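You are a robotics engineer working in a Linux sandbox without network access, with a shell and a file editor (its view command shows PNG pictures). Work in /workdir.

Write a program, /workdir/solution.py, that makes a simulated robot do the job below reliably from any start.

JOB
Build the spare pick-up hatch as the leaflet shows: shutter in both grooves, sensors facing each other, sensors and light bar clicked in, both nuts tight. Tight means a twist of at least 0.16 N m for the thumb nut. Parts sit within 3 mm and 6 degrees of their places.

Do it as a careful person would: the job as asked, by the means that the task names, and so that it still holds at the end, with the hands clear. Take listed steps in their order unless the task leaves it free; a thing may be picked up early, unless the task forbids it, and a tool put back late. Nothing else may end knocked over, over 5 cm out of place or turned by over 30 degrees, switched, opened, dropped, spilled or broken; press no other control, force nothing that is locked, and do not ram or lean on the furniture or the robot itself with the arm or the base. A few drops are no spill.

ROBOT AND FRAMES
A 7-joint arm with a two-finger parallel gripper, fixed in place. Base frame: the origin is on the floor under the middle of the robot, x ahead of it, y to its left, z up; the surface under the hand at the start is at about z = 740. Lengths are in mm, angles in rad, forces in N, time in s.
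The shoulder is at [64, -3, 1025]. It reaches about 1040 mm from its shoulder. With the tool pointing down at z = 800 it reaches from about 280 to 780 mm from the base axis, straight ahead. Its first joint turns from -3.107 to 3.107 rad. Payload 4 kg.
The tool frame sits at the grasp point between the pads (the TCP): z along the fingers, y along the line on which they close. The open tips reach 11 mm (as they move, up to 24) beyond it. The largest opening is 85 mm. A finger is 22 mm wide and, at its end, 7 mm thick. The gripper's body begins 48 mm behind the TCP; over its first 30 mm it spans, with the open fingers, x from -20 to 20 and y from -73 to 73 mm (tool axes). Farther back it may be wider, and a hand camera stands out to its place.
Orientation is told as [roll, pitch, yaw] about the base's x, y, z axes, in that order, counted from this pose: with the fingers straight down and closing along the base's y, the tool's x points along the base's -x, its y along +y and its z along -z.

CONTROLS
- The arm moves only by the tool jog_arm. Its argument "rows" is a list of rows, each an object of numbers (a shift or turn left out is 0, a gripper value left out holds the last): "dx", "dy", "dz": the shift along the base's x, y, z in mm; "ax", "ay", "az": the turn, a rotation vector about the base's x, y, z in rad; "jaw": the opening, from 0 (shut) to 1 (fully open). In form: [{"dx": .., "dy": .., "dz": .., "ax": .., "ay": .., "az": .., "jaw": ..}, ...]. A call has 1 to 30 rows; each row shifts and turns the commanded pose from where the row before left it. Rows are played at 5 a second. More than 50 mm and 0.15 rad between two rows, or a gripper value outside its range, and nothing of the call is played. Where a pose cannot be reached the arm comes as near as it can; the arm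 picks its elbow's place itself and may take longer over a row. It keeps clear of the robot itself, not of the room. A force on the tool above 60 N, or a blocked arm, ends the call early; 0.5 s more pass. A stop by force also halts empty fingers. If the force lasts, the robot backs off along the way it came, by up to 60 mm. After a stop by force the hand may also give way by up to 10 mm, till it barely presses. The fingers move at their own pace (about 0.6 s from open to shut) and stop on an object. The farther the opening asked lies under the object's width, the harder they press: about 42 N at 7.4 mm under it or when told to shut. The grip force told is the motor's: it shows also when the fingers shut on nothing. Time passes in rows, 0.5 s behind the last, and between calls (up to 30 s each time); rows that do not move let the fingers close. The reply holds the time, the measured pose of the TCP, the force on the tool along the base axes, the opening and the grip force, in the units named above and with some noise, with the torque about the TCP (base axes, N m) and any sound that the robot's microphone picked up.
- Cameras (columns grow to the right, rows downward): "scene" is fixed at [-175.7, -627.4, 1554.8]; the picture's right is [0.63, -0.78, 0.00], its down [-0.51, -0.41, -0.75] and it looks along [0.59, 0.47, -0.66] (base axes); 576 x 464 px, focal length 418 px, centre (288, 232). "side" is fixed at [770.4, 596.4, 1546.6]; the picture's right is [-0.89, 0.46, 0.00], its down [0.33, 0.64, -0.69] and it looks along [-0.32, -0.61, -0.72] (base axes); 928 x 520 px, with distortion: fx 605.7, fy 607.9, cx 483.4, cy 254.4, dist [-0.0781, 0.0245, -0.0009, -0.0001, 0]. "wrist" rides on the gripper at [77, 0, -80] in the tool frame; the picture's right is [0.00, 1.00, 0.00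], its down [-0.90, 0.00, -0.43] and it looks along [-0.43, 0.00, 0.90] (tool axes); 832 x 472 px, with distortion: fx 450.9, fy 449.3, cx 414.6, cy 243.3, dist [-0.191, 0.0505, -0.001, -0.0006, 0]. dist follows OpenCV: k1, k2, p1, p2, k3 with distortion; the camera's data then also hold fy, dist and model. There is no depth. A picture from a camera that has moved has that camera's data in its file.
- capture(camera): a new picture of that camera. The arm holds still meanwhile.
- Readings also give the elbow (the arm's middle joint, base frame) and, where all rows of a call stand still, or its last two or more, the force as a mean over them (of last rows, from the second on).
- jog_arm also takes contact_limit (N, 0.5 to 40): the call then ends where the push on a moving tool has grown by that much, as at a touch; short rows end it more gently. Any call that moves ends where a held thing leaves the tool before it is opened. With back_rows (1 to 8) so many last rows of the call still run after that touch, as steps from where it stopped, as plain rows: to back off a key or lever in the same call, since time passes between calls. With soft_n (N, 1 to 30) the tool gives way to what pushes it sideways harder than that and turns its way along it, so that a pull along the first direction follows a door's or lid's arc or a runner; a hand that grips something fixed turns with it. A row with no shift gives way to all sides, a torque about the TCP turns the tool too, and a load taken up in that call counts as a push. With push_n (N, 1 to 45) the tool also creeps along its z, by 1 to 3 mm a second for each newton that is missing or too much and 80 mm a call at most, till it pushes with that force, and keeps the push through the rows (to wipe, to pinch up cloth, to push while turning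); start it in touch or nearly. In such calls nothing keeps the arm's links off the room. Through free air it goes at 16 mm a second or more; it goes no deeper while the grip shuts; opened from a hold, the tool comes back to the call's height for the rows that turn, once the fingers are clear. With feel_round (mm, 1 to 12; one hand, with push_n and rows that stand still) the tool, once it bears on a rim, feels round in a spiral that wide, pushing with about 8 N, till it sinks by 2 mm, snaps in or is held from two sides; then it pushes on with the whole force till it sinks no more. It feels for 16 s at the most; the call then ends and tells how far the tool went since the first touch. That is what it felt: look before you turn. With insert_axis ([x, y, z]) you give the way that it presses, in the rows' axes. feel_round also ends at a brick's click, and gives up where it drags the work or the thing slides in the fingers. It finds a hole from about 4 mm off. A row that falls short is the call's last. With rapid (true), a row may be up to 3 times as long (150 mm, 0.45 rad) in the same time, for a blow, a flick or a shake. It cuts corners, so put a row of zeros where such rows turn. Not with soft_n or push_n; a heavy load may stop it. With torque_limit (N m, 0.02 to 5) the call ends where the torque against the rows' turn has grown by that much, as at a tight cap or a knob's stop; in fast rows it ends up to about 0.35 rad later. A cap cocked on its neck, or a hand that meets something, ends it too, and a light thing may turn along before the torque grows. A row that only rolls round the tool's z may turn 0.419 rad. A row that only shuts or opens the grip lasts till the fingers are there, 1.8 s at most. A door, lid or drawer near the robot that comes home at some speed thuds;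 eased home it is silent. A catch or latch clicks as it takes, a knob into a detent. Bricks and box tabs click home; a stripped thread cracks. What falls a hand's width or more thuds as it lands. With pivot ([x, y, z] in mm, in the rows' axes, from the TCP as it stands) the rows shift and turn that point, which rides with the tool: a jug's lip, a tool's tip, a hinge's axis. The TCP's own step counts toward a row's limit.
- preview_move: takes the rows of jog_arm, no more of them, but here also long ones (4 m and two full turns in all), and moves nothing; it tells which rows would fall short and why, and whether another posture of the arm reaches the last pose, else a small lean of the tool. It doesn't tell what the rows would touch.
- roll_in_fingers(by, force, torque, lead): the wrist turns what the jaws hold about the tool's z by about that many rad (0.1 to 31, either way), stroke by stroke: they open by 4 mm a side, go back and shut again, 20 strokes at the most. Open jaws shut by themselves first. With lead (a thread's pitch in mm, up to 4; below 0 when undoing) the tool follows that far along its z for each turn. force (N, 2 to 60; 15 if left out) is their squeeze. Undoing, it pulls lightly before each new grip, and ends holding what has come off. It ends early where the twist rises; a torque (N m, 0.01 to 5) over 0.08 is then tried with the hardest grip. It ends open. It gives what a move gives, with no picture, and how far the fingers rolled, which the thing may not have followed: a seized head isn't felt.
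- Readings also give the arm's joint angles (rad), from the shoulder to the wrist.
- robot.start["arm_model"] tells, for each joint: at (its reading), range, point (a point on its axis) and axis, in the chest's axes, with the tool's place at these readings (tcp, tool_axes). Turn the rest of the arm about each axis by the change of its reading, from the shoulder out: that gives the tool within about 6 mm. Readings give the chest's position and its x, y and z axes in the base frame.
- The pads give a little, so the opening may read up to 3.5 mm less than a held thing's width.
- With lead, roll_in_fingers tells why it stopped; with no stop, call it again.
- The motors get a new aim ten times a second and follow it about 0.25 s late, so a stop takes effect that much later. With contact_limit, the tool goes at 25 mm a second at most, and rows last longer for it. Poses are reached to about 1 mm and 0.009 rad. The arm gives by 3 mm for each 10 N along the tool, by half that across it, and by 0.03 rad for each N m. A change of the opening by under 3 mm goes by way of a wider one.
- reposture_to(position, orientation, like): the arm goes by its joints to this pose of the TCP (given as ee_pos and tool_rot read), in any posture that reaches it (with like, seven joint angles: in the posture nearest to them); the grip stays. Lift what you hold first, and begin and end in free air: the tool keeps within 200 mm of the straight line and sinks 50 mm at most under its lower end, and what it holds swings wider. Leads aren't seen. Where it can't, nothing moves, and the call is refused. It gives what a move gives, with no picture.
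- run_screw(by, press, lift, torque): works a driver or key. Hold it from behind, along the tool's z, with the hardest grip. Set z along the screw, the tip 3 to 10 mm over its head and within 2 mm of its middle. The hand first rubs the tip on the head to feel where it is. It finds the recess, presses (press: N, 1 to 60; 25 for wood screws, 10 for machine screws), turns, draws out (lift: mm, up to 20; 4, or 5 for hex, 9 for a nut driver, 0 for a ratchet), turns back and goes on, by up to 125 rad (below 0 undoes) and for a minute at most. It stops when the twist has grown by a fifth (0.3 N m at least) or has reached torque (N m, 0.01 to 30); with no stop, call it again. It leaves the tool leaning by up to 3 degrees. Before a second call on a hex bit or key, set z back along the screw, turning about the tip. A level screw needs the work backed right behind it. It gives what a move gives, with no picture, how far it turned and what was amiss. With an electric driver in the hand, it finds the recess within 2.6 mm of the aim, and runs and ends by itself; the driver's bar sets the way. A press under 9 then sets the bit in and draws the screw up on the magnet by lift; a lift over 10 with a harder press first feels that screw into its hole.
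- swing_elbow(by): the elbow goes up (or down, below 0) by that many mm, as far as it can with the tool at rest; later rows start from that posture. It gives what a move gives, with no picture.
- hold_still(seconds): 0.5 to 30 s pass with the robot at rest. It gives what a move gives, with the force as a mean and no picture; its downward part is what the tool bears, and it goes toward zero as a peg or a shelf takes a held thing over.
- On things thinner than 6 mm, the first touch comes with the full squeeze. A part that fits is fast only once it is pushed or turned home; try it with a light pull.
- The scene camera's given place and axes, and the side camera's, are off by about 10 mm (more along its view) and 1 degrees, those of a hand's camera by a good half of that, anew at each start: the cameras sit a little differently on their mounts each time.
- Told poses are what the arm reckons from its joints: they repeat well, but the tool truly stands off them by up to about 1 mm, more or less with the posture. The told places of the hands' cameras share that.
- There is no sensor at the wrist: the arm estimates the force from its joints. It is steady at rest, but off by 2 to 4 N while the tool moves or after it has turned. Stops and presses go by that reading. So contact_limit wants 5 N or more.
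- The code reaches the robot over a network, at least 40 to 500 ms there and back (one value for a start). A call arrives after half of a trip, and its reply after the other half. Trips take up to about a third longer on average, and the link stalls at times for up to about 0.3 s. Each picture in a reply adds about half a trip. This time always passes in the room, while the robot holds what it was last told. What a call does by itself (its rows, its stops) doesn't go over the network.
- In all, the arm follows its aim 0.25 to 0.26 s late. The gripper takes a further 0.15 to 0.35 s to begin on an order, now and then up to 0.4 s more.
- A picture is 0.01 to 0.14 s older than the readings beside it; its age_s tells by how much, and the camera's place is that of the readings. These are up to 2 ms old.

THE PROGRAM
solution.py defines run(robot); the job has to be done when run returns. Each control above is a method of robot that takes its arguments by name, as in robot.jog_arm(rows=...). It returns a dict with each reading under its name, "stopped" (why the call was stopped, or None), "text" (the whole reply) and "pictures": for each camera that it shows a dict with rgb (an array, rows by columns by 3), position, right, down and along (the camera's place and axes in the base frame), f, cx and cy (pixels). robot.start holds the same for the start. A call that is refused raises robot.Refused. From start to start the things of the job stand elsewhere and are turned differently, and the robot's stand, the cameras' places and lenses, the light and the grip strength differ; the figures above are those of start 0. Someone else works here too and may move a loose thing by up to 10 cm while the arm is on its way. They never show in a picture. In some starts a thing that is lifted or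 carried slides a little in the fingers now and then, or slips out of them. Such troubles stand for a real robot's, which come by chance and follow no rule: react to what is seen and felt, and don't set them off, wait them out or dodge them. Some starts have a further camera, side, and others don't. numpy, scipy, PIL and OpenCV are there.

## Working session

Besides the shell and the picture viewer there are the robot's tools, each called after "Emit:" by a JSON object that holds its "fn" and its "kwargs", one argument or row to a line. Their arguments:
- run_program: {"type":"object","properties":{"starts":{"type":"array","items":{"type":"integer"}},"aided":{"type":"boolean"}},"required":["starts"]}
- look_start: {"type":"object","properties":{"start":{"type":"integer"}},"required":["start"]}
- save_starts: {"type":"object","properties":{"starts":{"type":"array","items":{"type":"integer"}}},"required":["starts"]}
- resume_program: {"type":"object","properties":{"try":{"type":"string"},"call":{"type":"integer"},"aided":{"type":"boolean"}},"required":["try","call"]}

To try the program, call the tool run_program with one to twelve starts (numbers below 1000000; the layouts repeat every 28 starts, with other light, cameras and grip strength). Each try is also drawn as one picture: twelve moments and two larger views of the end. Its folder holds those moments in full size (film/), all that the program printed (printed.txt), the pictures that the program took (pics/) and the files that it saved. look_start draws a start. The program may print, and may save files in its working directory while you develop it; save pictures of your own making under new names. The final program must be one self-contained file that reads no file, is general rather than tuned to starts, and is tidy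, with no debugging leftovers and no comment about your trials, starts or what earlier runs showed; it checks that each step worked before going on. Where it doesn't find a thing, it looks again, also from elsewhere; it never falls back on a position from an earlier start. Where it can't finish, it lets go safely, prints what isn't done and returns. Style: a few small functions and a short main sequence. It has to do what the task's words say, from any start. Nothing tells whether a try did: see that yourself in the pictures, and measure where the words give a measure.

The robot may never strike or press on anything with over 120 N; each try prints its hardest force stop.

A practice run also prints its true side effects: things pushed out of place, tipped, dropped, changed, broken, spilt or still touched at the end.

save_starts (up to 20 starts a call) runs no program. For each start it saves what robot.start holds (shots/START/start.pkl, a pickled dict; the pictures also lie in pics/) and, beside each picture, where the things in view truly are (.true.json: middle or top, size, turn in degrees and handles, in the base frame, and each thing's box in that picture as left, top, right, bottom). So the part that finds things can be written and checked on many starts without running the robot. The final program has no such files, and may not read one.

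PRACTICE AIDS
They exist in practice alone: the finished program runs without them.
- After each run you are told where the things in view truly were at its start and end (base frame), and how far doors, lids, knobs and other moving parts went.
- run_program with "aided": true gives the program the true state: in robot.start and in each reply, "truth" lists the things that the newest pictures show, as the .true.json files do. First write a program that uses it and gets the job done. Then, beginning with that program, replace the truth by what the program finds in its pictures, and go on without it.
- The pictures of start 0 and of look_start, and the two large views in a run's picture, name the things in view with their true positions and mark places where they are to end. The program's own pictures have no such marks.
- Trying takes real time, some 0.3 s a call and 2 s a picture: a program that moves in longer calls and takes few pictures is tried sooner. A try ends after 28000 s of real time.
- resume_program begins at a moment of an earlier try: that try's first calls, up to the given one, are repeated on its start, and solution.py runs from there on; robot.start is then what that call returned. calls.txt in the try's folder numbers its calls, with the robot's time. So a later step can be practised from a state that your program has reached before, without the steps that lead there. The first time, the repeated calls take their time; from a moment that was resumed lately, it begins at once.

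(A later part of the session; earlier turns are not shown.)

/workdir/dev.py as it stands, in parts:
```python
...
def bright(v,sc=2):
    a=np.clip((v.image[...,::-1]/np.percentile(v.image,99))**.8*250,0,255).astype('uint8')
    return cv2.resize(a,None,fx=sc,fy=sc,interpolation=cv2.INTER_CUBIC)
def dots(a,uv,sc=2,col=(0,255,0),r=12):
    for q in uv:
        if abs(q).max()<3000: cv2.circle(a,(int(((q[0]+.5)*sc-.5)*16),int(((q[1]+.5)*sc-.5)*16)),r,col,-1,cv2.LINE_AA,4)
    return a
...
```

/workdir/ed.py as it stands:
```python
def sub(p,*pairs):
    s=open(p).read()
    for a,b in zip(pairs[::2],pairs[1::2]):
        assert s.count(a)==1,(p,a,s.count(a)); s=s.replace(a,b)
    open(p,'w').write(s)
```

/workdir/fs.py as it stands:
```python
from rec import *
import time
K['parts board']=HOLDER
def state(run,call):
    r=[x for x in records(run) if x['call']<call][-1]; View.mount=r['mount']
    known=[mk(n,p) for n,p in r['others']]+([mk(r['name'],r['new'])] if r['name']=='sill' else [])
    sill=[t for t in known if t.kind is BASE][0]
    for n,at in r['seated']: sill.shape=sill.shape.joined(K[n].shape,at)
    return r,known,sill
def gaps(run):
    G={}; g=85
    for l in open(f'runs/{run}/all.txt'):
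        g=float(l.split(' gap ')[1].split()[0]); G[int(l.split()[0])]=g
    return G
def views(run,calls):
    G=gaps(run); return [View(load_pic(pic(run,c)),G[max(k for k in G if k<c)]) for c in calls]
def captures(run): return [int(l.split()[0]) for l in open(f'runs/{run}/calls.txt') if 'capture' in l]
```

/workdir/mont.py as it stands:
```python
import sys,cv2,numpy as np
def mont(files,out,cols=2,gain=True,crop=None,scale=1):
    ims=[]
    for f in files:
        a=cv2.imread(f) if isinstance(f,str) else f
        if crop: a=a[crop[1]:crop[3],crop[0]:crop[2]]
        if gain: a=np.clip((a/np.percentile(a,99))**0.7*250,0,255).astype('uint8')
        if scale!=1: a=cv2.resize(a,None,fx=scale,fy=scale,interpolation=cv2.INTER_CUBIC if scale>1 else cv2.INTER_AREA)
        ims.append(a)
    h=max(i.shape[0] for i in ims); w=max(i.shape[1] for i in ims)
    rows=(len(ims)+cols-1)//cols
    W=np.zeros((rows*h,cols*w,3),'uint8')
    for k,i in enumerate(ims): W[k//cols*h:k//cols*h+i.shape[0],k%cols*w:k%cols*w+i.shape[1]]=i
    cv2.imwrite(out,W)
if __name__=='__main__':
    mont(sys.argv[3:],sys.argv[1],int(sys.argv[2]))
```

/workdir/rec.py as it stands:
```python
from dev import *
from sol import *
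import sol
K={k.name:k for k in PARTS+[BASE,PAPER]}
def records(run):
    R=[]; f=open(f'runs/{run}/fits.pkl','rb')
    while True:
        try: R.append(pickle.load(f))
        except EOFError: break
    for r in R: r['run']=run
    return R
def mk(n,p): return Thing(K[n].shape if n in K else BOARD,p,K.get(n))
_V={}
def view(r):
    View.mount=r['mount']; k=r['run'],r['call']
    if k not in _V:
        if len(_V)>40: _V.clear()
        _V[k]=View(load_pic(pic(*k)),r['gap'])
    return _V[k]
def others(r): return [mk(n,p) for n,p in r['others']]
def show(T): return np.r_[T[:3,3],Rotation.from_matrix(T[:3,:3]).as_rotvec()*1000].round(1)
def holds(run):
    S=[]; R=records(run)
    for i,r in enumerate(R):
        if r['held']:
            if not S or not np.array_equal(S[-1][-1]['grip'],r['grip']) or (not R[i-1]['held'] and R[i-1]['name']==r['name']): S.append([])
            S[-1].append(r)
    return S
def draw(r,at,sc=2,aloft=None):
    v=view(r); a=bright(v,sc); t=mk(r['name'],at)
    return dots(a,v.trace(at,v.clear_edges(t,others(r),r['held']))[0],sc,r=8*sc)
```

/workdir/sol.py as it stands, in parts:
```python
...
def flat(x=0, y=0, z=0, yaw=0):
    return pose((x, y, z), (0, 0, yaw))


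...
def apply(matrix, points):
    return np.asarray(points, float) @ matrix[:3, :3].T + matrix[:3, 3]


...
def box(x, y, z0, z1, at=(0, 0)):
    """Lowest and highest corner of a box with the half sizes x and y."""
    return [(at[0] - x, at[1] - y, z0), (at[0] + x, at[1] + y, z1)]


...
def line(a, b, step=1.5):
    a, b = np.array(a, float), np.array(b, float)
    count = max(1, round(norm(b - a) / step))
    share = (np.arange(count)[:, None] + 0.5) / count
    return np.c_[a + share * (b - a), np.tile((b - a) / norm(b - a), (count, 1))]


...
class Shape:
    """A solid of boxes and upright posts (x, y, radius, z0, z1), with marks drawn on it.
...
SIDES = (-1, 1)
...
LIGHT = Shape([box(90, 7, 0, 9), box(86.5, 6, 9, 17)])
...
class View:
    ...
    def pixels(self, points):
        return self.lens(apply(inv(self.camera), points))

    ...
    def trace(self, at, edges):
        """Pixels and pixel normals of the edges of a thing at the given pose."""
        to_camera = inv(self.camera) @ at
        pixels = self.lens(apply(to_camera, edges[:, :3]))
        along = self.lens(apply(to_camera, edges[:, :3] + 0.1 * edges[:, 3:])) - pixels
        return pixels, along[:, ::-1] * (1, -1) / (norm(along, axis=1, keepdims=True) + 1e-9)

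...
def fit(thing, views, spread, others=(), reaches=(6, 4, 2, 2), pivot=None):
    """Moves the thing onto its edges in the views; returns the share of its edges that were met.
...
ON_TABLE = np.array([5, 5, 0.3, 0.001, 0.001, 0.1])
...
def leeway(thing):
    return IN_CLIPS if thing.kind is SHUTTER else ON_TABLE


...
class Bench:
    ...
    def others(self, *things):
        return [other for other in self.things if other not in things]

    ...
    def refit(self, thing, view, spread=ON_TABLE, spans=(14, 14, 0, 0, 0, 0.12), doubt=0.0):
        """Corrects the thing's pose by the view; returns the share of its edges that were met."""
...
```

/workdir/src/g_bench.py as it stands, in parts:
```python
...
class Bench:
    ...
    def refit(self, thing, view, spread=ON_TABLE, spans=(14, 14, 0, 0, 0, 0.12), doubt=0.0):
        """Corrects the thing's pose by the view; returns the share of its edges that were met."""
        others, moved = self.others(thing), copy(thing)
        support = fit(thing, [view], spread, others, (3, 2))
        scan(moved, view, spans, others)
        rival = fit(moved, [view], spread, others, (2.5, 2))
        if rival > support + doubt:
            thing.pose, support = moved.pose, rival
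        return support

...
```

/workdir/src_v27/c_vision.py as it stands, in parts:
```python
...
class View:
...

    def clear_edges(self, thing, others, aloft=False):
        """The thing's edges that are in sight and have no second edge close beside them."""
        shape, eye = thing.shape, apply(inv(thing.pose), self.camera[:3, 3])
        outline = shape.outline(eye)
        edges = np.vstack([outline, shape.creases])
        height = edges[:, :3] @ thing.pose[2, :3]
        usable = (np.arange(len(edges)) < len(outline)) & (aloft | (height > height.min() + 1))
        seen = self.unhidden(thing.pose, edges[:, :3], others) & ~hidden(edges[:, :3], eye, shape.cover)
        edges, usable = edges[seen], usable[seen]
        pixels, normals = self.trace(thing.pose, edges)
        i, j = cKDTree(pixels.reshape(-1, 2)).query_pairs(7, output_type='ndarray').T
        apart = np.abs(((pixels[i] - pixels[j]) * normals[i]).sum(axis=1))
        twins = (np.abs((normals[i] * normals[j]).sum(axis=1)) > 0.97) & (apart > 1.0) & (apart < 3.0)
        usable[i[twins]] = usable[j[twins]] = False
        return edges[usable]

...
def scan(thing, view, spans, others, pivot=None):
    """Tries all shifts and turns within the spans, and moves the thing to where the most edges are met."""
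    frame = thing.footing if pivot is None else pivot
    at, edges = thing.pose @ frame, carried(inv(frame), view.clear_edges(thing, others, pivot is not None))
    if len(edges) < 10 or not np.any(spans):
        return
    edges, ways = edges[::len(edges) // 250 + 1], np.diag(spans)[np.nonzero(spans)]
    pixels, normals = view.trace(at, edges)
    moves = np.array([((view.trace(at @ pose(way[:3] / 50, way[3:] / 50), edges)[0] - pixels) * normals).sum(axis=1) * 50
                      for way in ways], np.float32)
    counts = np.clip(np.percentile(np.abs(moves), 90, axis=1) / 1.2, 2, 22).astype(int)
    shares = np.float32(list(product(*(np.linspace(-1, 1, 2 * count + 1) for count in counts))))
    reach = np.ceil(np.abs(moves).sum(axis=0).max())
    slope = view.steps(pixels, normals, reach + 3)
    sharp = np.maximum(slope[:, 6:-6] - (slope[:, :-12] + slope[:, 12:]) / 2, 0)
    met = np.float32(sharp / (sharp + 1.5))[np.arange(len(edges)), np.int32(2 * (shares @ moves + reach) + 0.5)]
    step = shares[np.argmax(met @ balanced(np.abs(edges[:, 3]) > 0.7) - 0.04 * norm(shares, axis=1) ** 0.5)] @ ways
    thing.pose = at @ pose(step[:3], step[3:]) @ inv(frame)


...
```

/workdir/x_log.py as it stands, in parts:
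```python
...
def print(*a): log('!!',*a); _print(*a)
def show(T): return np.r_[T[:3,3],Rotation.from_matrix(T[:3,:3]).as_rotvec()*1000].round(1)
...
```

Emit:
{"fn": "run_program", "kwargs": {
  "starts": [0,10,11,16,21,25,36,47],
  "aided": true
}}

```text
start 0: the program ran to its end; ended at 118 s after 65 calls; force stops 0; side effects: none; picture: runs/029_start0/film.png
truly, at the start (base frame, mm): hatch sill middle [601.0, -87.0, 839.0], turned 7.0 degrees; door guide middle [529.0, 255.0, 832.0], turned -180.0 degrees; cup rail middle [620.0, -514.0, 747.0], turned -156.0 degrees; door guide middle [514.0, 167.0, 832.0], turned 160.0 degrees; cup rail middle [499.0, -506.0, 747.0], turned -165.0 degrees; bay grid middle [386.0, -466.0, 746.0], turned 36.0 degrees; shutter pane middle [584.0, 200.0, 828.0], turned -100.0 degrees; head bar middle [505.0, -323.0, 751.0], turned -1.0 degrees; beam sender middle [277.0, 78.0, 756.0], turned -63.0 degrees; beam receiver middle [316.0, 207.0, 756.0], turned -104.0 degrees; thumb nut middle [335.0, -91.0, 746.0], turned 136.0 degrees; thumb nut middle [407.0, 180.0, 746.0], turned 57.0 degrees; light bar middle [423.0, -251.0, 748.0], turned -161.0 degrees; parts board middle [552.0, 206.0, 761.0], turned -100.0 degrees
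truly, at the end (base frame, mm): hatch sill middle [601.0, -87.0, 839.0], turned 7.0 degrees; door guide middle [529.0, 255.0, 832.0], turned -180.0 degrees; cup rail middle [620.0, -514.0, 747.0], turned -156.0 degrees; door guide middle [514.0, 167.0, 832.0], turned 160.0 degrees; cup rail middle [499.0, -506.0, 747.0], turned -165.0 degrees; bay grid middle [386.0, -466.0, 746.0], turned 36.0 degrees; shutter pane middle [584.0, 200.0, 828.0], turned -100.0 degrees; head bar middle [505.0, -323.0, 751.0], turned -1.0 degrees; beam sender middle [277.0, 78.0, 756.0], turned -63.0 degrees; beam receiver middle [316.0, 207.0, 756.0], turned -104.0 degrees; thumb nut middle [335.0, -91.0, 746.0], turned 136.0 degrees; thumb nut middle [407.0, 180.0, 746.0], turned 57.0 degrees; light bar middle [365.0, -236.0, 748.0], turned -160.0 degrees; hatch leaflet middle [790.0, -451.0, 873.0], turned -94.0 degrees

start 10: the program ran to its end; ended at 111 s after 64 calls; force stops 0; side effects: none; picture: runs/029_start10/film.png
truly, at the start (base frame, mm): hatch sill middle [407.0, 377.0, 839.0], turned -136.0 degrees; door guide middle [205.0, 645.0, 832.0], turned -125.0 degrees; cup rail middle [742.0, 107.0, 747.0], turned -109.0 degrees; door guide middle [267.0, 582.0, 832.0], turned -145.0 degrees; cup rail middle [551.0, 307.0, 747.0], turned -154.0 degrees; bay grid middle [708.0, -36.0, 746.0], turned -29.0 degrees; shutter pane middle [281.0, 658.0, 828.0], turned -45.0 degrees; head bar middle [574.0, 199.0, 751.0], turned 48.0 degrees; beam sender middle [279.0, 439.0, 756.0], turned 144.0 degrees; beam receiver middle [88.0, 501.0, 756.0], turned -145.0 degrees; thumb nut middle [388.0, 767.0, 746.0], turned 108.0 degrees; thumb nut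 middle [251.0, 513.0, 746.0], turned 53.0 degrees; light bar middle [697.0, 212.0, 748.0], turned -142.0 degrees; hatch leaflet middle [779.0, 454.0, 873.0], turned -46.0 degrees
truly, at the end (base frame, mm): hatch sill middle [407.0, 377.0, 839.0], turned -136.0 degrees; door guide middle [205.0, 645.0, 832.0], turned -125.0 degrees; cup rail middle [742.0, 107.0, 747.0], turned -109.0 degrees; door guide middle [267.0, 582.0, 832.0], turned -145.0 degrees; cup rail middle [551.0, 307.0, 747.0], turned -154.0 degrees; bay grid middle [708.0, -36.0, 746.0], turned -29.0 degrees; shutter pane middle [281.0, 658.0, 828.0], turned -45.0 degrees; head bar middle [574.0, 199.0, 751.0], turned 48.0 degrees; beam sender middle [279.0, 439.0, 756.0], turned 144.0 degrees; beam receiver middle [88.0, 501.0, 756.0], turned -145.0 degrees; thumb nut middle [388.0, 767.0, 746.0], turned 108.0 degrees; thumb nut middle [251.0, 513.0, 746.0], turned 53.0 degrees; light bar middle [697.0, 212.0, 748.0], turned -142.0 degrees; hatch leaflet middle [779.0, 454.0, 873.0], turned -46.0 degrees

start 11: the program ran to its end; ended at 126 s after 65 calls; force stops 0; side effects: none; picture: runs/029_start11/film.png
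truly, at the start (base frame, mm): hatch sill middle [481.0, -94.0, 839.0], turned -87.0 degrees; door guide middle [508.0, 292.0, 832.0], turned -180.0 degrees; cup rail middle [481.0, -605.0, 747.0], turned -30.0 degrees; door guide middle [493.0, 205.0, 832.0], turned 160.0 degrees; cup rail middle [517.0, -457.0, 747.0], turned -107.0 degrees; bay grid middle [382.0, -508.0, 746.0], turned -175.0 degrees; shutter pane middle [563.0, 238.0, 828.0], turned -100.0 degrees; head bar middle [477.0, -293.0, 751.0], turned 178.0 degrees; beam sender middle [404.0, 120.0, 756.0], turned 59.0 degrees; beam receiver middle [404.0, 369.0, 756.0], turned 18.0 degrees; thumb nut middle [372.0, 228.0, 746.0], turned 89.0 degrees; thumb nut middle [273.0, -10.0, 746.0], turned -55.0 degrees; light bar middle [348.0, -385.0, 748.0], turned -152.0 degrees; parts board middle [531.0, 243.0, 761.0], turned -100.0 degrees
truly, at the end (base frame, mm): hatch sill middle [481.0, -94.0, 839.0], turned -87.0 degrees; door guide middle [508.0, 292.0, 832.0], turned -180.0 degrees; cup rail middle [481.0, -605.0, 747.0], turned -30.0 degrees; door guide middle [493.0, 205.0, 832.0], turned 160.0 degrees; cup rail middle [517.0, -457.0, 747.0], turned -107.0 degrees; bay grid middle [382.0, -508.0, 746.0], turned -175.0 degrees; shutter pane middle [563.0, 238.0, 828.0], turned -100.0 degrees; head bar middle [477.0, -293.0, 751.0], turned 178.0 degrees; beam sender middle [404.0, 120.0, 756.0], turned 59.0 degrees; beam receiver middle [404.0, 369.0, 756.0], turned 18.0 degrees; thumb nut middle [372.0, 228.0, 746.0], turned 89.0 degrees; thumb nut middle [273.0, -10.0, 746.0], turned -55.0 degrees; light bar middle [348.0, -385.0, 748.0], turned -152.0 degrees

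start 16: the program ran to its end; ended at 119 s after 63 calls; force stops 0; side effects: none; picture: runs/029_start16/film.png
truly, at the start (base frame, mm): hatch sill middle [579.0, -71.0, 839.0], turned -6.0 degrees; door guide middle [592.0, 307.0, 832.0], turned -155.0 degrees; cup rail middle [417.0, -216.0, 747.0], turned 82.0 degrees; door guide middle [616.0, 221.0, 832.0], turned -175.0 degrees; cup rail middle [720.0, -419.0, 747.0], turned 0.0 degrees; bay grid middle [425.0, -455.0, 746.0], turned 107.0 degrees; shutter pane middle [666.0, 280.0, 828.0], turned -75.0 degrees; head bar middle [537.0, -271.0, 751.0], turned 2.0 degrees; beam sender middle [791.0, 47.0, 756.0], turned -48.0 degrees; beam receiver middle [372.0, -7.0, 756.0], turned 79.0 degrees; thumb nut middle [488.0, 101.0, 746.0], turned 75.0 degrees; thumb nut middle [437.0, 133.0, 746.0], turned 16.0 degrees; light bar middle [612.0, -413.0, 748.0], turned 91.0 degrees
truly, at the end (base frame, mm): hatch sill middle [579.0, -71.0, 839.0], turned -6.0 degrees; door guide middle [592.0, 307.0, 832.0], turned -155.0 degrees; cup rail middle [417.0, -216.0, 747.0], turned 82.0 degrees; door guide middle [616.0, 221.0, 832.0], turned -175.0 degrees; cup rail middle [720.0, -419.0, 747.0], turned 0.0 degrees; bay grid middle [425.0, -455.0, 746.0], turned 107.0 degrees; shutter pane middle [666.0, 280.0, 828.0], turned -75.0 degrees; head bar middle [537.0, -271.0, 751.0], turned 2.0 degrees; beam sender middle [791.0, 47.0, 756.0], turned -48.0 degrees; beam receiver middle [372.0, -7.0, 756.0], turned 79.0 degrees; thumb nut middle [488.0, 101.0, 746.0], turned 75.0 degrees; thumb nut middle [437.0, 133.0, 746.0], turned 16.0 degrees; light bar middle [612.0, -413.0,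 748.0], turned 91.0 degrees; hatch leaflet middle [899.0, -268.0, 873.0], turned -88.0 degrees

start 21: the program ran to its end; ended at 130 s after 60 calls; force stops 0; side effects: none; picture: runs/029_start21/film.png
truly, at the start (base frame, mm): hatch sill middle [379.0, -47.0, 839.0], turned -107.0 degrees; door guide middle [495.0, 337.0, 832.0], turned -163.0 degrees; cup rail middle [427.0, -363.0, 747.0], turned 131.0 degrees; door guide middle [507.0, 248.0, 832.0], turned 177.0 degrees; cup rail middle [560.0, -372.0, 747.0], turned 97.0 degrees; bay grid middle [307.0, -367.0, 746.0], turned 73.0 degrees; shutter pane middle [565.0, 301.0, 828.0], turned -83.0 degrees; head bar middle [437.0, -265.0, 751.0], turned -3.0 degrees; beam sender middle [334.0, 296.0, 756.0], turned 142.0 degrees; beam receiver middle [354.0, 175.0, 756.0], turned -52.0 degrees; thumb nut middle [616.0, -3.0, 746.0], turned -77.0 degrees; thumb nut middle [544.0, 6.0, 746.0], turned 97.0 degrees; light bar middle [461.0, -498.0, 748.0], turned 47.0 degrees; parts board middle [532.0, 296.0, 761.0], turned -83.0 degrees; hatch leaflet middle [786.0, -221.0, 873.0], turned -86.0 degrees
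truly, at the end (base frame, mm): hatch sill middle [379.0, -47.0, 839.0], turned -107.0 degrees; door guide middle [495.0, 337.0, 832.0], turned -163.0 degrees; cup rail middle [427.0, -363.0, 747.0], turned 131.0 degrees; door guide middle [507.0, 248.0, 832.0], turned 177.0 degrees; cup rail middle [560.0, -372.0, 747.0], turned 97.0 degrees; bay grid middle [307.0, -367.0, 746.0], turned 73.0 degrees; shutter pane middle [565.0, 301.0, 828.0], turned -83.0 degrees; head bar middle [437.0, -265.0, 751.0], turned -3.0 degrees; beam sender middle [334.0, 296.0, 756.0], turned 142.0 degrees; beam receiver middle [354.0, 175.0, 756.0], turned -52.0 degrees; thumb nut middle [616.0, -3.0, 746.0], turned -77.0 degrees; thumb nut middle [544.0, 6.0, 746.0], turned 97.0 degrees; light bar middle [461.0, -498.0, 748.0], turned 47.0 degrees; hatch leaflet middle [786.0, -221.0, 873.0], turned -86.0 degrees

start 25: the program ran to its end; ended at 127 s after 64 calls; force stops 0; side effects: none; picture: runs/029_start25/film.png
truly, at the start (base frame, mm): hatch sill middle [464.0, 263.0, 839.0], turned 124.0 degrees; door guide middle [234.0, 593.0, 832.0], turned -127.0 degrees; cup rail middle [806.0, 81.0, 747.0], turned -48.0 degrees; door guide middle [294.0, 528.0, 832.0], turned -147.0 degrees; cup rail middle [767.0, -56.0, 747.0], turned -70.0 degrees; bay grid middle [891.0, 26.0, 746.0], turned 137.0 degrees; shutter pane middle [312.0, 604.0, 828.0], turned -47.0 degrees; head bar middle [853.0, 184.0, 751.0], turned -44.0 degrees; beam sender middle [237.0, 494.0, 756.0], turned -43.0 degrees; beam receiver middle [643.0, 415.0, 756.0], turned 165.0 degrees; thumb nut middle [449.0, 603.0, 746.0], turned 149.0 degrees; thumb nut middle [291.0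, 226.0, 746.0], turned -96.0 degrees; light bar middle [693.0, 135.0, 748.0], turned 71.0 degrees
truly, at the end (base frame, mm): hatch sill middle [464.0, 263.0, 839.0], turned 124.0 degrees; door guide middle [234.0, 593.0, 832.0], turned -127.0 degrees; cup rail middle [806.0, 81.0, 747.0], turned -48.0 degrees; door guide middle [294.0, 528.0, 832.0], turned -147.0 degrees; cup rail middle [767.0, -56.0, 747.0], turned -70.0 degrees; bay grid middle [891.0, 26.0, 746.0], turned 137.0 degrees; shutter pane middle [312.0, 604.0, 828.0], turned -47.0 degrees; head bar middle [853.0, 184.0, 751.0], turned -44.0 degrees; beam sender middle [237.0, 494.0, 756.0], turned -43.0 degrees; beam receiver middle [643.0, 415.0, 756.0], turned 165.0 degrees; thumb nut middle [449.0, 603.0, 746.0], turned 149.0 degrees; thumb nut middle [291.0, 226.0, 746.0], turned -96.0 degrees; light bar middle [693.0, 135.0, 748.0], turned 71.0 degrees; hatch leaflet middle [887.0, 367.0, 873.0], turned -44.0 degrees

start 36: the program ran to its end; ended at 116 s after 65 calls; force stops 0; side effects: none; picture: runs/029_start36/film.png
truly, at the start (base frame, mm): hatch sill middle [445.0, 307.0, 839.0], turned -45.0 degrees; door guide middle [207.0, 591.0, 832.0], turned -106.0 degrees; cup rail middle [653.0, 105.0, 747.0], turned 68.0 degrees; door guide middle [287.0, 553.0, 832.0], turned -126.0 degrees; cup rail middle [723.0, -40.0, 747.0], turned -164.0 degrees; bay grid middle [546.0, -9.0, 746.0], turned -73.0 degrees; shutter pane middle [274.0, 630.0, 828.0], turned -26.0 degrees; head bar middle [329.0, 172.0, 751.0], turned -39.0 degrees; beam sender middle [66.0, 435.0, 756.0], turned 131.0 degrees; beam receiver middle [559.0, 504.0, 756.0], turned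 83.0 degrees; thumb nut middle [144.0, 511.0, 746.0], turned 74.0 degrees; thumb nut middle [84.0, 389.0, 746.0], turned 144.0 degrees; light bar middle [844.0, 120.0, 748.0], turned 137.0 degrees; parts board middle [260.0, 600.0, 761.0], turned -26.0 degrees
truly, at the end (base frame, mm): hatch sill middle [445.0, 307.0, 839.0], turned -45.0 degrees; door guide middle [207.0, 591.0, 832.0], turned -106.0 degrees; cup rail middle [653.0, 105.0, 747.0], turned 68.0 degrees; door guide middle [287.0, 553.0, 832.0], turned -126.0 degrees; cup rail middle [723.0, -40.0, 747.0], turned -164.0 degrees; bay grid middle [546.0, -9.0, 746.0], turned -73.0 degrees; shutter pane middle [274.0, 630.0, 828.0], turned -26.0 degrees; head bar middle [329.0, 172.0, 751.0], turned -39.0 degrees; beam sender middle [66.0, 435.0, 756.0], turned 131.0 degrees; beam receiver middle [559.0, 504.0, 756.0], turned 83.0 degrees; thumb nut middle [144.0, 511.0, 746.0], turned 74.0 degrees; thumb nut middle [84.0, 389.0, 746.0], turned 144.0 degrees; light bar middle [844.0, 120.0, 748.0], turned 137.0 degrees; hatch leaflet middle [865.0, 345.0, 873.0], turned -46.0 degrees

start 47: the program ran to its end; ended at 118 s after 63 calls; force stops 0; side effects: none; picture: runs/029_start47/film.png
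truly, at the start (base frame, mm): hatch sill middle [433.0, 226.0, 839.0], turned 146.0 degrees; door guide middle [257.0, 576.0, 832.0], turned -106.0 degrees; cup rail middle [607.0, 379.0, 747.0], turned -174.0 degrees; door guide middle [337.0, 536.0, 832.0], turned -126.0 degrees; cup rail middle [690.0, -20.0, 747.0], turned 39.0 degrees; bay grid middle [794.0, -109.0, 746.0], turned 156.0 degrees; shutter pane middle [325.0, 613.0, 828.0], turned -26.0 degrees; head bar middle [626.0, 114.0, 751.0], turned 45.0 degrees; beam sender middle [242.0, 355.0, 756.0], turned 40.0 degrees; beam receiver middle [90.0, 413.0, 756.0], turned -22.0 degrees; thumb nut middle [317.0, 131.0, 746.0], turned -87.0 degrees; thumb nut middle [465.0, 481.0, 746.0], turned -71.0 degrees; light bar middle [594.0, -78.0, 748.0], turned 80.0 degrees; parts board middle [311.0, 584.0, 761.0], turned -26.0 degrees
truly, at the end (base frame, mm): hatch sill middle [433.0, 226.0, 839.0], turned 146.0 degrees; door guide middle [257.0, 576.0, 832.0], turned -106.0 degrees; cup rail middle [607.0, 379.0, 747.0], turned -174.0 degrees; door guide middle [337.0, 536.0, 832.0], turned -126.0 degrees; cup rail middle [690.0, -20.0, 747.0], turned 39.0 degrees; bay grid middle [794.0, -109.0, 746.0], turned 156.0 degrees; shutter pane middle [325.0, 613.0, 828.0], turned -26.0 degrees; head bar middle [626.0, 114.0, 751.0], turned 45.0 degrees; beam sender middle [242.0, 355.0, 756.0], turned 40.0 degrees; beam receiver middle [90.0, 413.0, 756.0], turned -22.0 degrees; thumb nut middle [317.0, 131.0, 746.0], turned -87.0 degrees; thumb nut middle [465.0, 481.0, 746.0], turned -71.0 degrees; light bar middle [594.0, -78.0, 748.0], turned 80.0 degrees; hatch leaflet middle [885.0, 249.0, 873.0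], turned -45.0 degrees
```

```bash
cd /workdir && cat > t25.py <<'E'
from fs import *
import glob,os,sys
N=int(sys.argv[1]); names=sys.argv[2].split(',') if len(sys.argv)>2 else None
rng=np.random.default_rng(0)
class B(Bench):
    def __init__(s,things): s.things=things
tot={}; t0=time.time()
for run in sorted(r for r in os.listdir('runs') if r.startswith('029')):
    R=[]; f=open(f'runs/{run}/peeks.pkl','rb')
    while True:
        try: R.append(dict(pickle.load(f),run=run))
        except EOFError: break
    for name in names or {r['name'] for r in R}:
        S=[r for r in R if r['name']==name and r['truth']]
        if not S: continue
        s=K[name].shape; c=np.array(S[0]['truth'][0]['centre']); p=S[0]['new']; e=(inv(p)@np.r_[c,1])[:3]-(s.low+s.high)/2
        if norm(e)>8: continue
        t=mk(name,p); V=[view(r) for r in S]; fit(t,V,leeway(t),others(S[0]),(6,4,3,2,2)); ref=t.pose
        e=(inv(ref)@np.r_[c,1])[:3]-(s.low+s.high)/2
        if N==0: print(run,name,e.round(1),show(inv(p)@ref))
        for r in S:
            v=view(r); O=others(r)
            for k in range(N):
                t=mk(name,ref@flat(*rng.uniform(-4,4,2),0,rng.uniform(-.015,.015)))
                sup=B(O+[t]).refit(t,v,leeway(t)); d=apply(inv(ref)@t.pose,[(0,0,s.high[2])])[0]
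                tot.setdefault((name,r['peek']),[]).append((d[0],d[1],sup,np.arctan2(*(inv(ref)@t.pose)[[1,0],0])))
for n,a in sorted(tot.items()):
    a=np.array(a); bad=(np.abs(a[:,0])>1.3)|(np.abs(a[:,1])>1.3)
    print(n,len(a),'bad',bad.mean().round(2),'rms',np.sqrt((a[~bad,:2]**2).mean(0)).round(2),'yaw',round(1000*a[~bad,3].std(),1),'sup',a[~bad,2].mean().round(2),a[~bad,2].min().round(2),'badsup',np.sort(a[bad,2])[::-1][:4].round(2))
print(time.time()-t0)
E
timeout 550 python t25.py 0; timeout 550 python t25.py 5
```

```text
029_start0 light bar [-0.9 -0.3 -0.8] [ 1.3  1.2  0.  -0.   0.   8.8]
029_start0 shutter [-1.1 -1.   0.4] [-0.2  0.4 -0.1 -1.4 -1.7 -1.9]
029_start0 head bar [ 0.7 -0.5 -1.1] [-0.7 -0.4  0.1  0.1 -0.2  2. ]
029_start10 light bar [ 0.5 -2.1 -0.1] [ 1.1 -0.3 -0.7  0.1 -0.   2. ]
029_start10 shutter [0.7 0.2 0. ] [-0.3  2.7 -0.3  9.  -0.3  2.6]
029_start10 head bar [ 0.9 -2.1 -1.2] [ 0.3 -0.6  0.4 -0.2 -0.2 -3.2]
029_start11 light bar [ 1.  -0.1 -0.1] [ 0.7  0.4 -0.5 -0.   0.  -3.5]
029_start11 shutter [-1.1  0.7  0.3] [-0.1 -0.2 -0.  -0.7 -0.2  0.8]
029_start11 head bar [-0.5 -0.3 -0.8] [-0.5 -0.8  0.2  0.1 -0.5  2.7]
029_start16 light bar [ 0.6 -0.1 -0.9] [-1.5 -0.6 -0.1 -0.   0.   4.1]
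029_start16 shutter [-0.   1.5 -0.3] [-0.3  0.6 -0.   0.3  0.5 -0. ]
029_start16 head bar [ 1.2  0.  -1.1] [-0.5 -0.3  0.  -0.1  0.3 -2.9]
029_start21 light bar [-0.5 -1.5 -0.4] [-0.8 -0.5 -0.1 -0.  -0.1  1.9]
029_start21 shutter [0.  0.1 0.6] [-0.6  1.  -0.4  5.2 -0.3 -0.3]
029_start21 head bar [ 0.7  0.9 -0.9] [-0.3 -0.2  0.4  0.  -0.3  1.9]
029_start25 light bar [ 1.6 -1.6 -1.1] [ 0.6 -0.5 -0.6 -0.  -0.2 -2.9]
029_start25 shutter [ 0.1  2.2 -0. ] [-0.6  1.2 -0.9  0.7  0.2  3.1]
029_start25 head bar [-0.2 -1.6 -1.3] [-0.7 -1.1 -0.5 -0.2 -0.4 -2.3]
029_start36 light bar [ 0.9 -1.5 -2. ] [-0.4 -1.1  0.2  0.  -0.3  1.2]
029_start36 shutter [-0.   1.1 -1.3] [-0.9  1.9  0.2  5.1  0.8  3.4]
029_start36 head bar [ 0.1  0.5 -1.4] [-0.3  0.5 -0.1  0.   0.1  1.7]
029_start47 light bar [ 1.1 -1.2 -0.2] [-0.6  0.6 -0.8  0.  -0.1 -4.1]
029_start47 shutter [ 0.3 -0.3  0.1] [-0.4  1.1 -0.3  2.3 -1.3 -2.3]
029_start47 head bar [ 0.4 -0.8 -1.3] [-0.   0.1  0.2 -0.1  0.3 -1.7]
14.028636932373047
('head bar', (0, 0)) 40 bad 0.82 rms [0.89 0.43] yaw 2.7 sup 0.79 0.75 badsup [0.94 0.94 0.93 0.93]
('head bar', (0, 25)) 35 bad 0.8 rms [0.49 0.32] yaw 4.2 sup 0.83 0.7 badsup [0.89 0.88 0.85 0.83]
('head bar', (25, 0)) 35 bad 0.86 rms [0.24 0.34] yaw 0.9 sup 0.92 0.87 badsup [0.91 0.9  0.9  0.9 ]
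('head bar', (75, -25)) 40 bad 0.12 rms [0.1  0.19] yaw 1.2 sup 0.84 0.74 badsup [0.85 0.84 0.84 0.84]
('head bar', (95, 0)) 40 bad 0.12 rms [0.15 0.41] yaw 2.3 sup 0.91 0.85 badsup [0.95 0.95 0.95 0.95]
('head bar', (95, 25)) 35 bad 0.2 rms [0.08 0.13] yaw 1.8 sup 0.87 0.77 badsup [0.89 0.89 0.89 0.89]
('light bar', (0, 0)) 40 bad 0.75 rms [0.5  0.87] yaw 12.5 sup 0.56 0.17 badsup [0.83 0.76 0.67 0.67]
('light bar', (0, 25)) 40 bad 0.38 rms [0.48 0.34] yaw 1.9 sup 0.9 0.74 badsup [0.93 0.92 0.92 0.87]
('light bar', (20, -25)) 40 bad 0.57 rms [0.43 0.56] yaw 2.1 sup 0.71 0.49 badsup [0.81 0.77 0.77 0.77]
('light bar', (20, 0)) 40 bad 0.57 rms [0.66 0.56] yaw 6.0 sup 0.73 0.45 badsup [0.9  0.81 0.79 0.78]
('light bar', (35, 20)) 40 bad 0.38 rms [0.69 0.31] yaw 3.7 sup 0.83 0.59 badsup [0.97 0.95 0.92 0.9 ]
('light bar', (45, -15)) 40 bad 0.65 rms [0.67 0.42] yaw 2.2 sup 0.83 0.71 badsup [0.86 0.85 0.85 0.84]
('shutter', (0, 0)) 40 bad 0.62 rms [0.59 0.08] yaw 0.6 sup 0.93 0.86 badsup [0.97 0.93 0.92 0.92]
('shutter', (0, 25)) 40 bad 0.4 rms [0.64 0.11] yaw 1.2 sup 0.93 0.84 badsup [0.99 0.99 0.99 0.98]
('shutter', (55, -25)) 40 bad 0.05 rms [0.1  0.09] yaw 0.7 sup 0.84 0.81 badsup [0.8  0.73]
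('shutter', (55, 0)) 40 bad 0.4 rms [0.58 0.13] yaw 1.2 sup 0.88 0.72 badsup [0.92 0.87 0.87 0.85]
('shutter', (70, 25)) 40 bad 0.15 rms [0.22 0.16] yaw 1.5 sup 0.83 0.73 badsup [0.85 0.81 0.79 0.73]
('shutter', (90, -20)) 40 bad 0.05 rms [0.3  0.11] yaw 0.7 sup 0.79 0.71 badsup [0.68 0.65]
('shutter', (90, 0)) 40 bad 0.25 rms [0.61 0.22] yaw 2.2 sup 0.87 0.8 badsup [0.89 0.88 0.85 0.84]
139.82031989097595
```

```bash
cd /workdir && cp -r src src_v29 && python - <<'E'
from ed import sub
sub('src/c_vision.py',
"""    def clear_edges(self, thing, others, aloft=False):
        \"\"\"The thing's edges that are in sight and have no second edge close beside them.\"\"\"
""","""    def clear_edges(self, thing, others, aloft=False, single=True):
        \"\"\"The thing's edges that are in sight, not end-on and, if single, have no second edge close beside them.\"\"\"
""",
"""        edges, usable = edges[seen], usable[seen]
""","""        seen &= norm(np.cross(edges[:, 3:], edges[:, :3] - eye), axis=1) > 0.17 * norm(edges[:, :3] - eye, axis=1)
        edges, usable = edges[seen], usable[seen]
""",
"""(apart > 1.0) & (apart < 3.0)
""","""(apart > 1.0) & (apart < 3.0) & single
""",
"view.clear_edges(thing, others, pivot is not None))\n    if len","view.clear_edges(thing, others, pivot is not None, False))\n    if len")
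sub('src/g_bench.py',
"""        scan(moved, view, spans, others)
""","""        for share in (1, 0.4):
            scan(moved, view, share * np.array(spans), others)
""")
E
sh mk.sh; timeout 550 python t25.py 5
```

```text
('head bar', (0, 0)) 40 bad 0.88 rms [0.73 0.37] yaw 2.1 sup 0.8 0.78 badsup [0.94 0.94 0.9  0.86]
('head bar', (0, 25)) 35 bad 0.77 rms [0.69 0.35] yaw 4.6 sup 0.72 0.64 badsup [0.91 0.9  0.89 0.89]
('head bar', (25, 0)) 35 bad 0.66 rms [0.43 0.52] yaw 3.3 sup 0.81 0.49 badsup [0.95 0.94 0.93 0.93]
('head bar', (75, -25)) 40 bad 0.12 rms [0.14 0.18] yaw 1.1 sup 0.84 0.76 badsup [0.84 0.84 0.83 0.83]
('head bar', (95, 0)) 40 bad 0.12 rms [0.18 0.33] yaw 1.6 sup 0.91 0.84 badsup [0.93 0.93 0.93 0.93]
('head bar', (95, 25)) 35 bad 0.14 rms [0.08 0.13] yaw 1.8 sup 0.88 0.81 badsup [0.89 0.89 0.89 0.88]
('light bar', (0, 0)) 40 bad 0.62 rms [0.53 0.53] yaw 4.6 sup 0.56 0.24 badsup [0.84 0.73 0.7  0.68]
('light bar', (0, 25)) 40 bad 0.45 rms [0.42 0.29] yaw 2.9 sup 0.92 0.8 badsup [1.   0.96 0.89 0.85]
('light bar', (20, -25)) 40 bad 0.42 rms [0.39 0.66] yaw 3.1 sup 0.86 0.77 badsup [0.86 0.85 0.84 0.84]
('light bar', (20, 0)) 40 bad 0.45 rms [0.57 0.73] yaw 3.7 sup 0.72 0.44 badsup [0.88 0.82 0.8  0.67]
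('light bar', (35, 20)) 40 bad 0.55 rms [0.64 0.32] yaw 4.7 sup 0.82 0.6 badsup [0.95 0.95 0.95 0.94]
('light bar', (45, -15)) 40 bad 0.3 rms [0.59 0.4 ] yaw 2.8 sup 0.84 0.75 badsup [0.9  0.9  0.87 0.79]
('shutter', (0, 0)) 40 bad 0.42 rms [0.56 0.08] yaw 0.6 sup 0.92 0.85 badsup [0.97 0.97 0.96 0.96]
('shutter', (0, 25)) 40 bad 0.48 rms [0.56 0.13] yaw 1.0 sup 0.94 0.86 badsup [0.99 0.99 0.96 0.96]
('shutter', (55, -25)) 40 bad 0.18 rms [0.29 0.09] yaw 0.7 sup 0.81 0.75 badsup [0.87 0.79 0.79 0.79]
('shutter', (55, 0)) 40 bad 0.62 rms [0.48 0.16] yaw 1.1 sup 0.9 0.82 badsup [0.91 0.89 0.88 0.87]
('shutter', (70, 25)) 40 bad 0.3 rms [0.29 0.15] yaw 1.0 sup 0.92 0.84 badsup [0.9  0.86 0.83 0.83]
('shutter', (90, -20)) 40 bad 0.0 rms [0.21 0.09] yaw 0.6 sup 0.82 0.73 badsup []
('shutter', (90, 0)) 40 bad 0.38 rms [0.56 0.22] yaw 2.2 sup 0.84 0.76 badsup [0.91 0.85 0.84 0.83]
121.0453851222992
```

```bash
cd /workdir && cat > t26.py <<'E'
from fs import *
from mont import mont
import os
def peeks(run):
    R=[]; f=open(f'runs/{run}/peeks.pkl','rb')
    while True:
        try: R.append(dict(pickle.load(f),run=run))
        except EOFError: return R
if __name__=='__main__':
  ims=[]
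  for run,pk in (('029_start0',(35,20)),('029_start11',(45,-15)),('029_start21',(35,20)),('029_start47',(0,25))):
    r=[x for x in peeks(run) if x['name']=='light bar' and x['peek']==pk][0]; v=view(r); s=LIGHT
    t=mk('light bar',r['new']); fit(t,[view(x) for x in peeks(run) if x['name']=='light bar'],ON_TABLE,others(r),(6,4,3,2,2))
    sc=6; a=bright(v,sc); a=dots(a,v.trace(t.pose,v.clear_edges(t,others(r),False,False))[0],sc,r=3*sc)
    sg=np.sign((inv(t.pose)@v.camera)[0,3])
    for x in (sg*84,-sg*80):
        u=np.int32(v.pixels(apply(t.pose,[(x,0,10)]))[0]*sc); a2=cv2.copyMakeBorder(a,200,200,200,200,0); ims.append(a2[u[1]+50:u[1]+350,u[0]+30:u[0]+370])
  mont(ims[::2]+ims[1::2],'v/a.png',4,gain=False)
E
timeout 300 python t26.py
```

```text
(no output)
```

View /workdir/v/a.png

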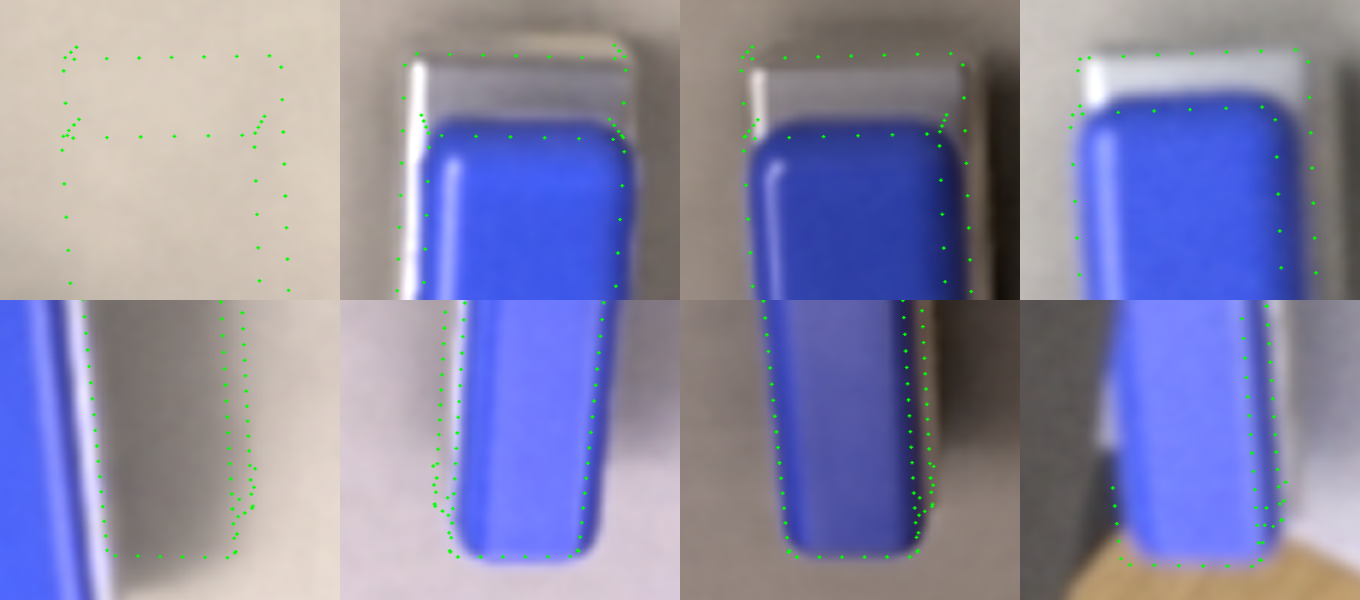

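```bash
cd /workdir && cat > t27.py <<'E'
from fs import *
from t26 import peeks
import os,sys
class B(Bench):
    def __init__(s,things): s.things=things
def test(name,pks,N=6,amp=3,**kw):
  rng=np.random.default_rng(0); tot={}
  for run in sorted(r for r in os.listdir('runs') if r.startswith('029')):
    S=[r for r in peeks(run) if r['name']==name and r['truth']]
    if not S: continue
    s=K[name].shape; c=np.array(S[-1]['truth'][0]['centre']); p=S[0]['new']; e=(inv(p)@np.r_[c,1])[:3]-(s.low+s.high)/2
    if norm(e)>8: continue
    t=mk(name,p); V=[view(r) for r in S]; fit(t,V,leeway(t),others(S[0]),(6,4,3,2,2)); ref=t.pose
    for r in S:
        if r['peek'] not in pks: continue
        v=view(r); O=others(r)
        for k in range(N):
            t=mk(name,ref@flat(*rng.uniform(-amp,amp,2),0,rng.uniform(-.015,.015)))
            sup=B(O+[t]).refit(t,v,leeway(t),**kw); d=apply(inv(ref)@t.pose,[(0,0,s.high[2])])[0]
            tot.setdefault(r['peek'],[]).append((d[0],d[1],sup,np.arctan2(*(inv(ref)@t.pose)[[1,0],0]),int(run[9:])))
  for n,a in sorted(tot.items()):
    a=np.array(a); bad=(np.abs(a[:,0])>1.5)|(np.abs(a[:,1])>1.5)
    print(' ',name,n,len(a),'bad',bad.mean().round(2),'rms',np.sqrt((a[~bad,:2]**2).mean(0)).round(2),'yaw',round(1000*a[~bad,3].std(),1),'sup',a[~bad,2].mean().round(2),a[~bad,2].min().round(2),'bad:',[(int(b[4]),round(float(b[0]),1),round(float(b[1]),1),round(float(b[2]),2)) for b in a[bad][:7]])
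if __name__=='__main__':
    test('head bar',[(75,-25),(95,0),(95,25)]); test('shutter',[(55,-25),(70,25),(90,-20)]); test('light bar',[(0,25),(20,-25),(35,20),(45,-15)])
E
timeout 550 python t27.py
```

```text
  head bar (75, -25) 48 bad 0.12 rms [0.15 0.18] yaw 1.1 sup 0.83 0.75 bad: [(36, -0.1, 2.3, 0.84), (36, -0.2, 2.3, 0.83), (36, -0.1, 2.3, 0.83), (36, -0.2, 2.3, 0.83), (36, -0.2, 2.3, 0.83), (36, -0.2, 2.3, 0.83)]
  head bar (95, 0) 48 bad 0.12 rms [0.18 0.31] yaw 1.7 sup 0.91 0.77 bad: [(36, 0.3, 2.1, 0.93), (36, 0.3, 2.1, 0.93), (36, 0.3, 2.1, 0.93), (36, 0.3, 2.1, 0.93), (36, 0.3, 2.1, 0.93), (36, 0.3, 2.1, 0.93)]
  head bar (95, 25) 42 bad 0.14 rms [0.08 0.13] yaw 1.8 sup 0.88 0.8 bad: [(36, -0.0, 2.6, 0.88), (36, -0.0, 2.6, 0.88), (36, -0.0, 2.6, 0.89), (36, -0.0, 2.6, 0.88), (36, -0.0, 2.6, 0.87), (36, -0.0, 2.6, 0.89)]
  shutter (55, -25) 48 bad 0.21 rms [0.3  0.14] yaw 1.1 sup 0.82 0.75 bad: [(10, -4.3, -0.1, 0.77), (11, 5.6, -0.0, 0.87), (21, 8.8, 0.1, 0.82), (21, -2.2, -0.0, 0.76), (25, 1.6, 0.5, 0.79), (36, 1.5, 0.0, 0.77), (36, -1.8, 0.0, 0.75)]
  shutter (70, 25) 48 bad 0.17 rms [0.38 0.16] yaw 1.3 sup 0.92 0.84 bad: [(10, -8.7, 0.3, 0.69), (11, -2.5, 0.3, 0.85), (11, 2.1, 0.3, 0.88), (21, -2.5, 0.1, 0.83), (25, -3.3, -0.2, 0.83), (25, 2.7, -0.2, 0.82), (36, -11.0, 0.3, 0.63)]
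  shutter (90, -20) 48 bad 0.0 rms [0.28 0.09] yaw 0.7 sup 0.82 0.74 bad: []
  light bar (0, 25) 42 bad 0.36 rms [0.5  0.58] yaw 3.0 sup 0.92 0.79 bad: [(11, 7.1, -0.3, 0.76), (16, 2.2, -1.5, 0.65), (16, -1.9, -0.1, 0.77), (16, -0.3, 11.3, 0.48), (16, 2.9, -0.1, 0.89), (16, 2.9, -0.1, 0.89), (16, 2.9, -0.1, 0.9)]
  light bar (20, -25) 42 bad 0.24 rms [0.51 0.7 ] yaw 4.1 sup 0.85 0.55 bad: [(10, -9.0, -0.9, 0.66), (16, 2.5, 0.3, 0.89), (16, 2.8, 0.4, 0.87), (16, 2.8, 0.4, 0.86), (16, 2.8, 0.4, 0.85), (16, 2.5, 0.6, 0.86), (16, 2.7, 0.3, 0.87)]
  light bar (35, 20) 42 bad 0.38 rms [0.56 0.6 ] yaw 4.0 sup 0.86 0.67 bad: [(10, 9.6, -1.4, 0.69), (10, 3.7, -1.4, 0.83), (11, 3.6, -2.1, 0.84), (16, 1.7, 0.1, 0.83), (16, 1.8, 0.1, 0.83), (16, -3.3, -0.7, 0.61), (16, 1.8, 0.1, 0.83)]
  light bar (45, -15) 42 bad 0.17 rms [0.66 0.33] yaw 2.1 sup 0.83 0.63 bad: [(16, 2.5, 0.0, 0.9), (16, -3.1, -0.2, 0.83), (16, -1.6, -0.3, 0.84), (21, 2.6, -0.4, 0.76), (21, 2.8, -0.0, 0.78), (21, 2.7, -0.2, 0.79), (36, 2.3, -0.1, 0.77)]
```

```bash
cd /workdir && cat > t28.py <<'E'
from t27 import *
ends=lambda x,y,z:[line((s*x,-y,z),(s*x,y,z),1.5) for s in SIDES]
sides=lambda x,y,z:[line((-x,s*y,z),(x,s*y,z),2) for s in SIDES]
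V={'now':LIGHT,
 'ends':Shape([box(90,7,0,9),box(86.5,6,9,17)],marks=ends(87,4,9.2)),
 'ends2':Shape([box(90,7,0,9),box(86.5,6.1,9,16.2)],marks=ends(87,4,9.2)),
 'all':Shape([box(90,7,0,9),box(86.5,6.1,9,16.2)],marks=ends(87,4,9.2)+sides(85,6.1,9.2))}
for n in sys.argv[1].split(','):
    K['light bar'].shape=V[n]; print(n); test('light bar',[(20,-25),(35,20),(45,-15)],amp=2.5,doubt=0.05)
E
(timeout 550 python t28.py now,ends > o1.txt &  timeout 550 python t28.py ends2,all > o2.txt; wait); cat o1.txt o2.txt
```

```text
now
  light bar (20, -25) 42 bad 0.21 rms [0.53 0.7 ] yaw 3.6 sup 0.84 0.57 bad: [(11, -3.2, -1.0, 0.82), (16, 2.8, 0.4, 0.84), (16, 2.7, 0.4, 0.85), (16, 2.1, 0.3, 0.85), (16, 2.9, 0.5, 0.84), (16, 2.6, 0.3, 0.85), (16, 2.8, 0.4, 0.86)]
  light bar (35, 20) 42 bad 0.26 rms [0.83 0.75] yaw 4.9 sup 0.84 0.48 bad: [(11, -8.4, -0.3, 0.61), (16, 1.8, 0.1, 0.81), (21, 2.6, -0.0, 0.79), (25, 1.6, -0.1, 0.92), (25, 1.6, -0.1, 0.94), (25, 1.6, -0.1, 0.93), (36, 2.4, 0.1, 0.86)]
  light bar (45, -15) 42 bad 0.21 rms [0.63 0.46] yaw 3.0 sup 0.84 0.6 bad: [(16, 2.2, -0.1, 0.9), (16, -2.1, -0.3, 0.81), (16, 2.5, 0.0, 0.91), (16, -1.8, -0.3, 0.83), (21, 2.7, 0.8, 0.87), (21, -2.2, -0.1, 0.78), (25, 1.5, 0.4, 0.83)]
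ends
  light bar (20, -25) 42 bad 0.21 rms [0.42 0.7 ] yaw 3.5 sup 0.86 0.57 bad: [(16, 2.9, 0.3, 0.85), (16, 3.1, 0.4, 0.84), (16, 2.2, 0.3, 0.87), (16, 3.1, 0.4, 0.86), (16, 2.6, 0.3, 0.9), (16, 3.1, 0.4, 0.84), (36, 1.6, 1.1, 0.57)]
  light bar (35, 20) 42 bad 0.24 rms [0.67 0.69] yaw 4.4 sup 0.86 0.76 bad: [(16, -3.0, 0.1, 0.74), (16, 2.0, 0.1, 0.84), (25, 1.6, -0.1, 0.92), (25, 1.6, -0.1, 0.94), (25, 1.7, -0.1, 0.92), (36, 2.4, 0.1, 0.86), (36, 2.4, 0.1, 0.86)]
  light bar (45, -15) 42 bad 0.21 rms [0.7  0.45] yaw 2.2 sup 0.84 0.72 bad: [(16, -2.9, -0.3, 0.83), (16, -2.7, -0.3, 0.84), (21, 3.0, 0.8, 0.86), (21, -1.9, -0.0, 0.78), (21, -1.9, -0.7, 0.73), (25, 1.6, 0.4, 0.83), (36, 2.3, -0.1, 0.79)]
ends2
  light bar (20, -25) 42 bad 0.17 rms [0.46 0.77] yaw 3.4 sup 0.89 0.68 bad: [(16, 2.4, 0.3, 0.95), (16, 2.0, 0.3, 0.99), (16, 2.2, 0.3, 0.85), (16, 2.3, 0.3, 0.98), (36, -2.7, 0.0, 0.67), (36, 1.8, 0.7, 0.62), (36, 1.9, 0.1, 0.68)]
  light bar (35, 20) 42 bad 0.14 rms [0.68 0.59] yaw 3.2 sup 0.87 0.78 bad: [(11, 1.6, -1.1, 0.84), (16, 1.7, 0.1, 0.84), (16, 1.7, 0.1, 0.83), (25, -1.6, -2.0, 0.82), (36, 2.6, 0.2, 0.79), (36, 2.6, 0.2, 0.79)]
  light bar (45, -15) 42 bad 0.19 rms [0.48 0.39] yaw 3.2 sup 0.85 0.67 bad: [(10, 1.9, 0.1, 0.85), (16, -2.8, -0.1, 0.85), (16, 2.3, -0.1, 0.9), (16, -2.8, -0.4, 0.85), (21, -1.5, 0.9, 0.84), (21, -1.5, -0.0, 0.82), (21, -1.5, -0.7, 0.73)]
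all
  light bar (20, -25) 42 bad 0.14 rms [0.41 0.7 ] yaw 3.9 sup 0.87 0.67 bad: [(10, 2.2, 0.5, 0.64), (16, 2.1, 0.3, 0.96), (16, 2.1, 0.3, 0.96), (16, 2.0, 0.3, 0.97), (16, 2.3, 0.3, 0.98), (36, 1.9, -0.0, 0.75)]
  light bar (35, 20) 42 bad 0.21 rms [0.83 0.7 ] yaw 4.7 sup 0.87 0.65 bad: [(10, 1.8, -1.5, 0.78), (11, 1.6, -1.1, 0.84), (16, 1.7, 0.1, 0.82), (16, 1.7, 0.1, 0.85), (21, 1.5, 1.3, 0.52), (25, -1.6, -2.0, 0.82), (36, 2.6, 0.2, 0.79)]
  light bar (45, -15) 42 bad 0.24 rms [0.66 0.36] yaw 3.4 sup 0.85 0.76 bad: [(10, 1.9, 0.1, 0.85), (11, 1.6, 0.2, 0.81), (16, -2.4, -0.4, 0.81), (16, 2.3, -0.1, 0.88), (16, -2.7, -0.4, 0.84), (21, -1.6, -0.2, 0.82), (47, 1.6, 0.2, 0.75)]
```

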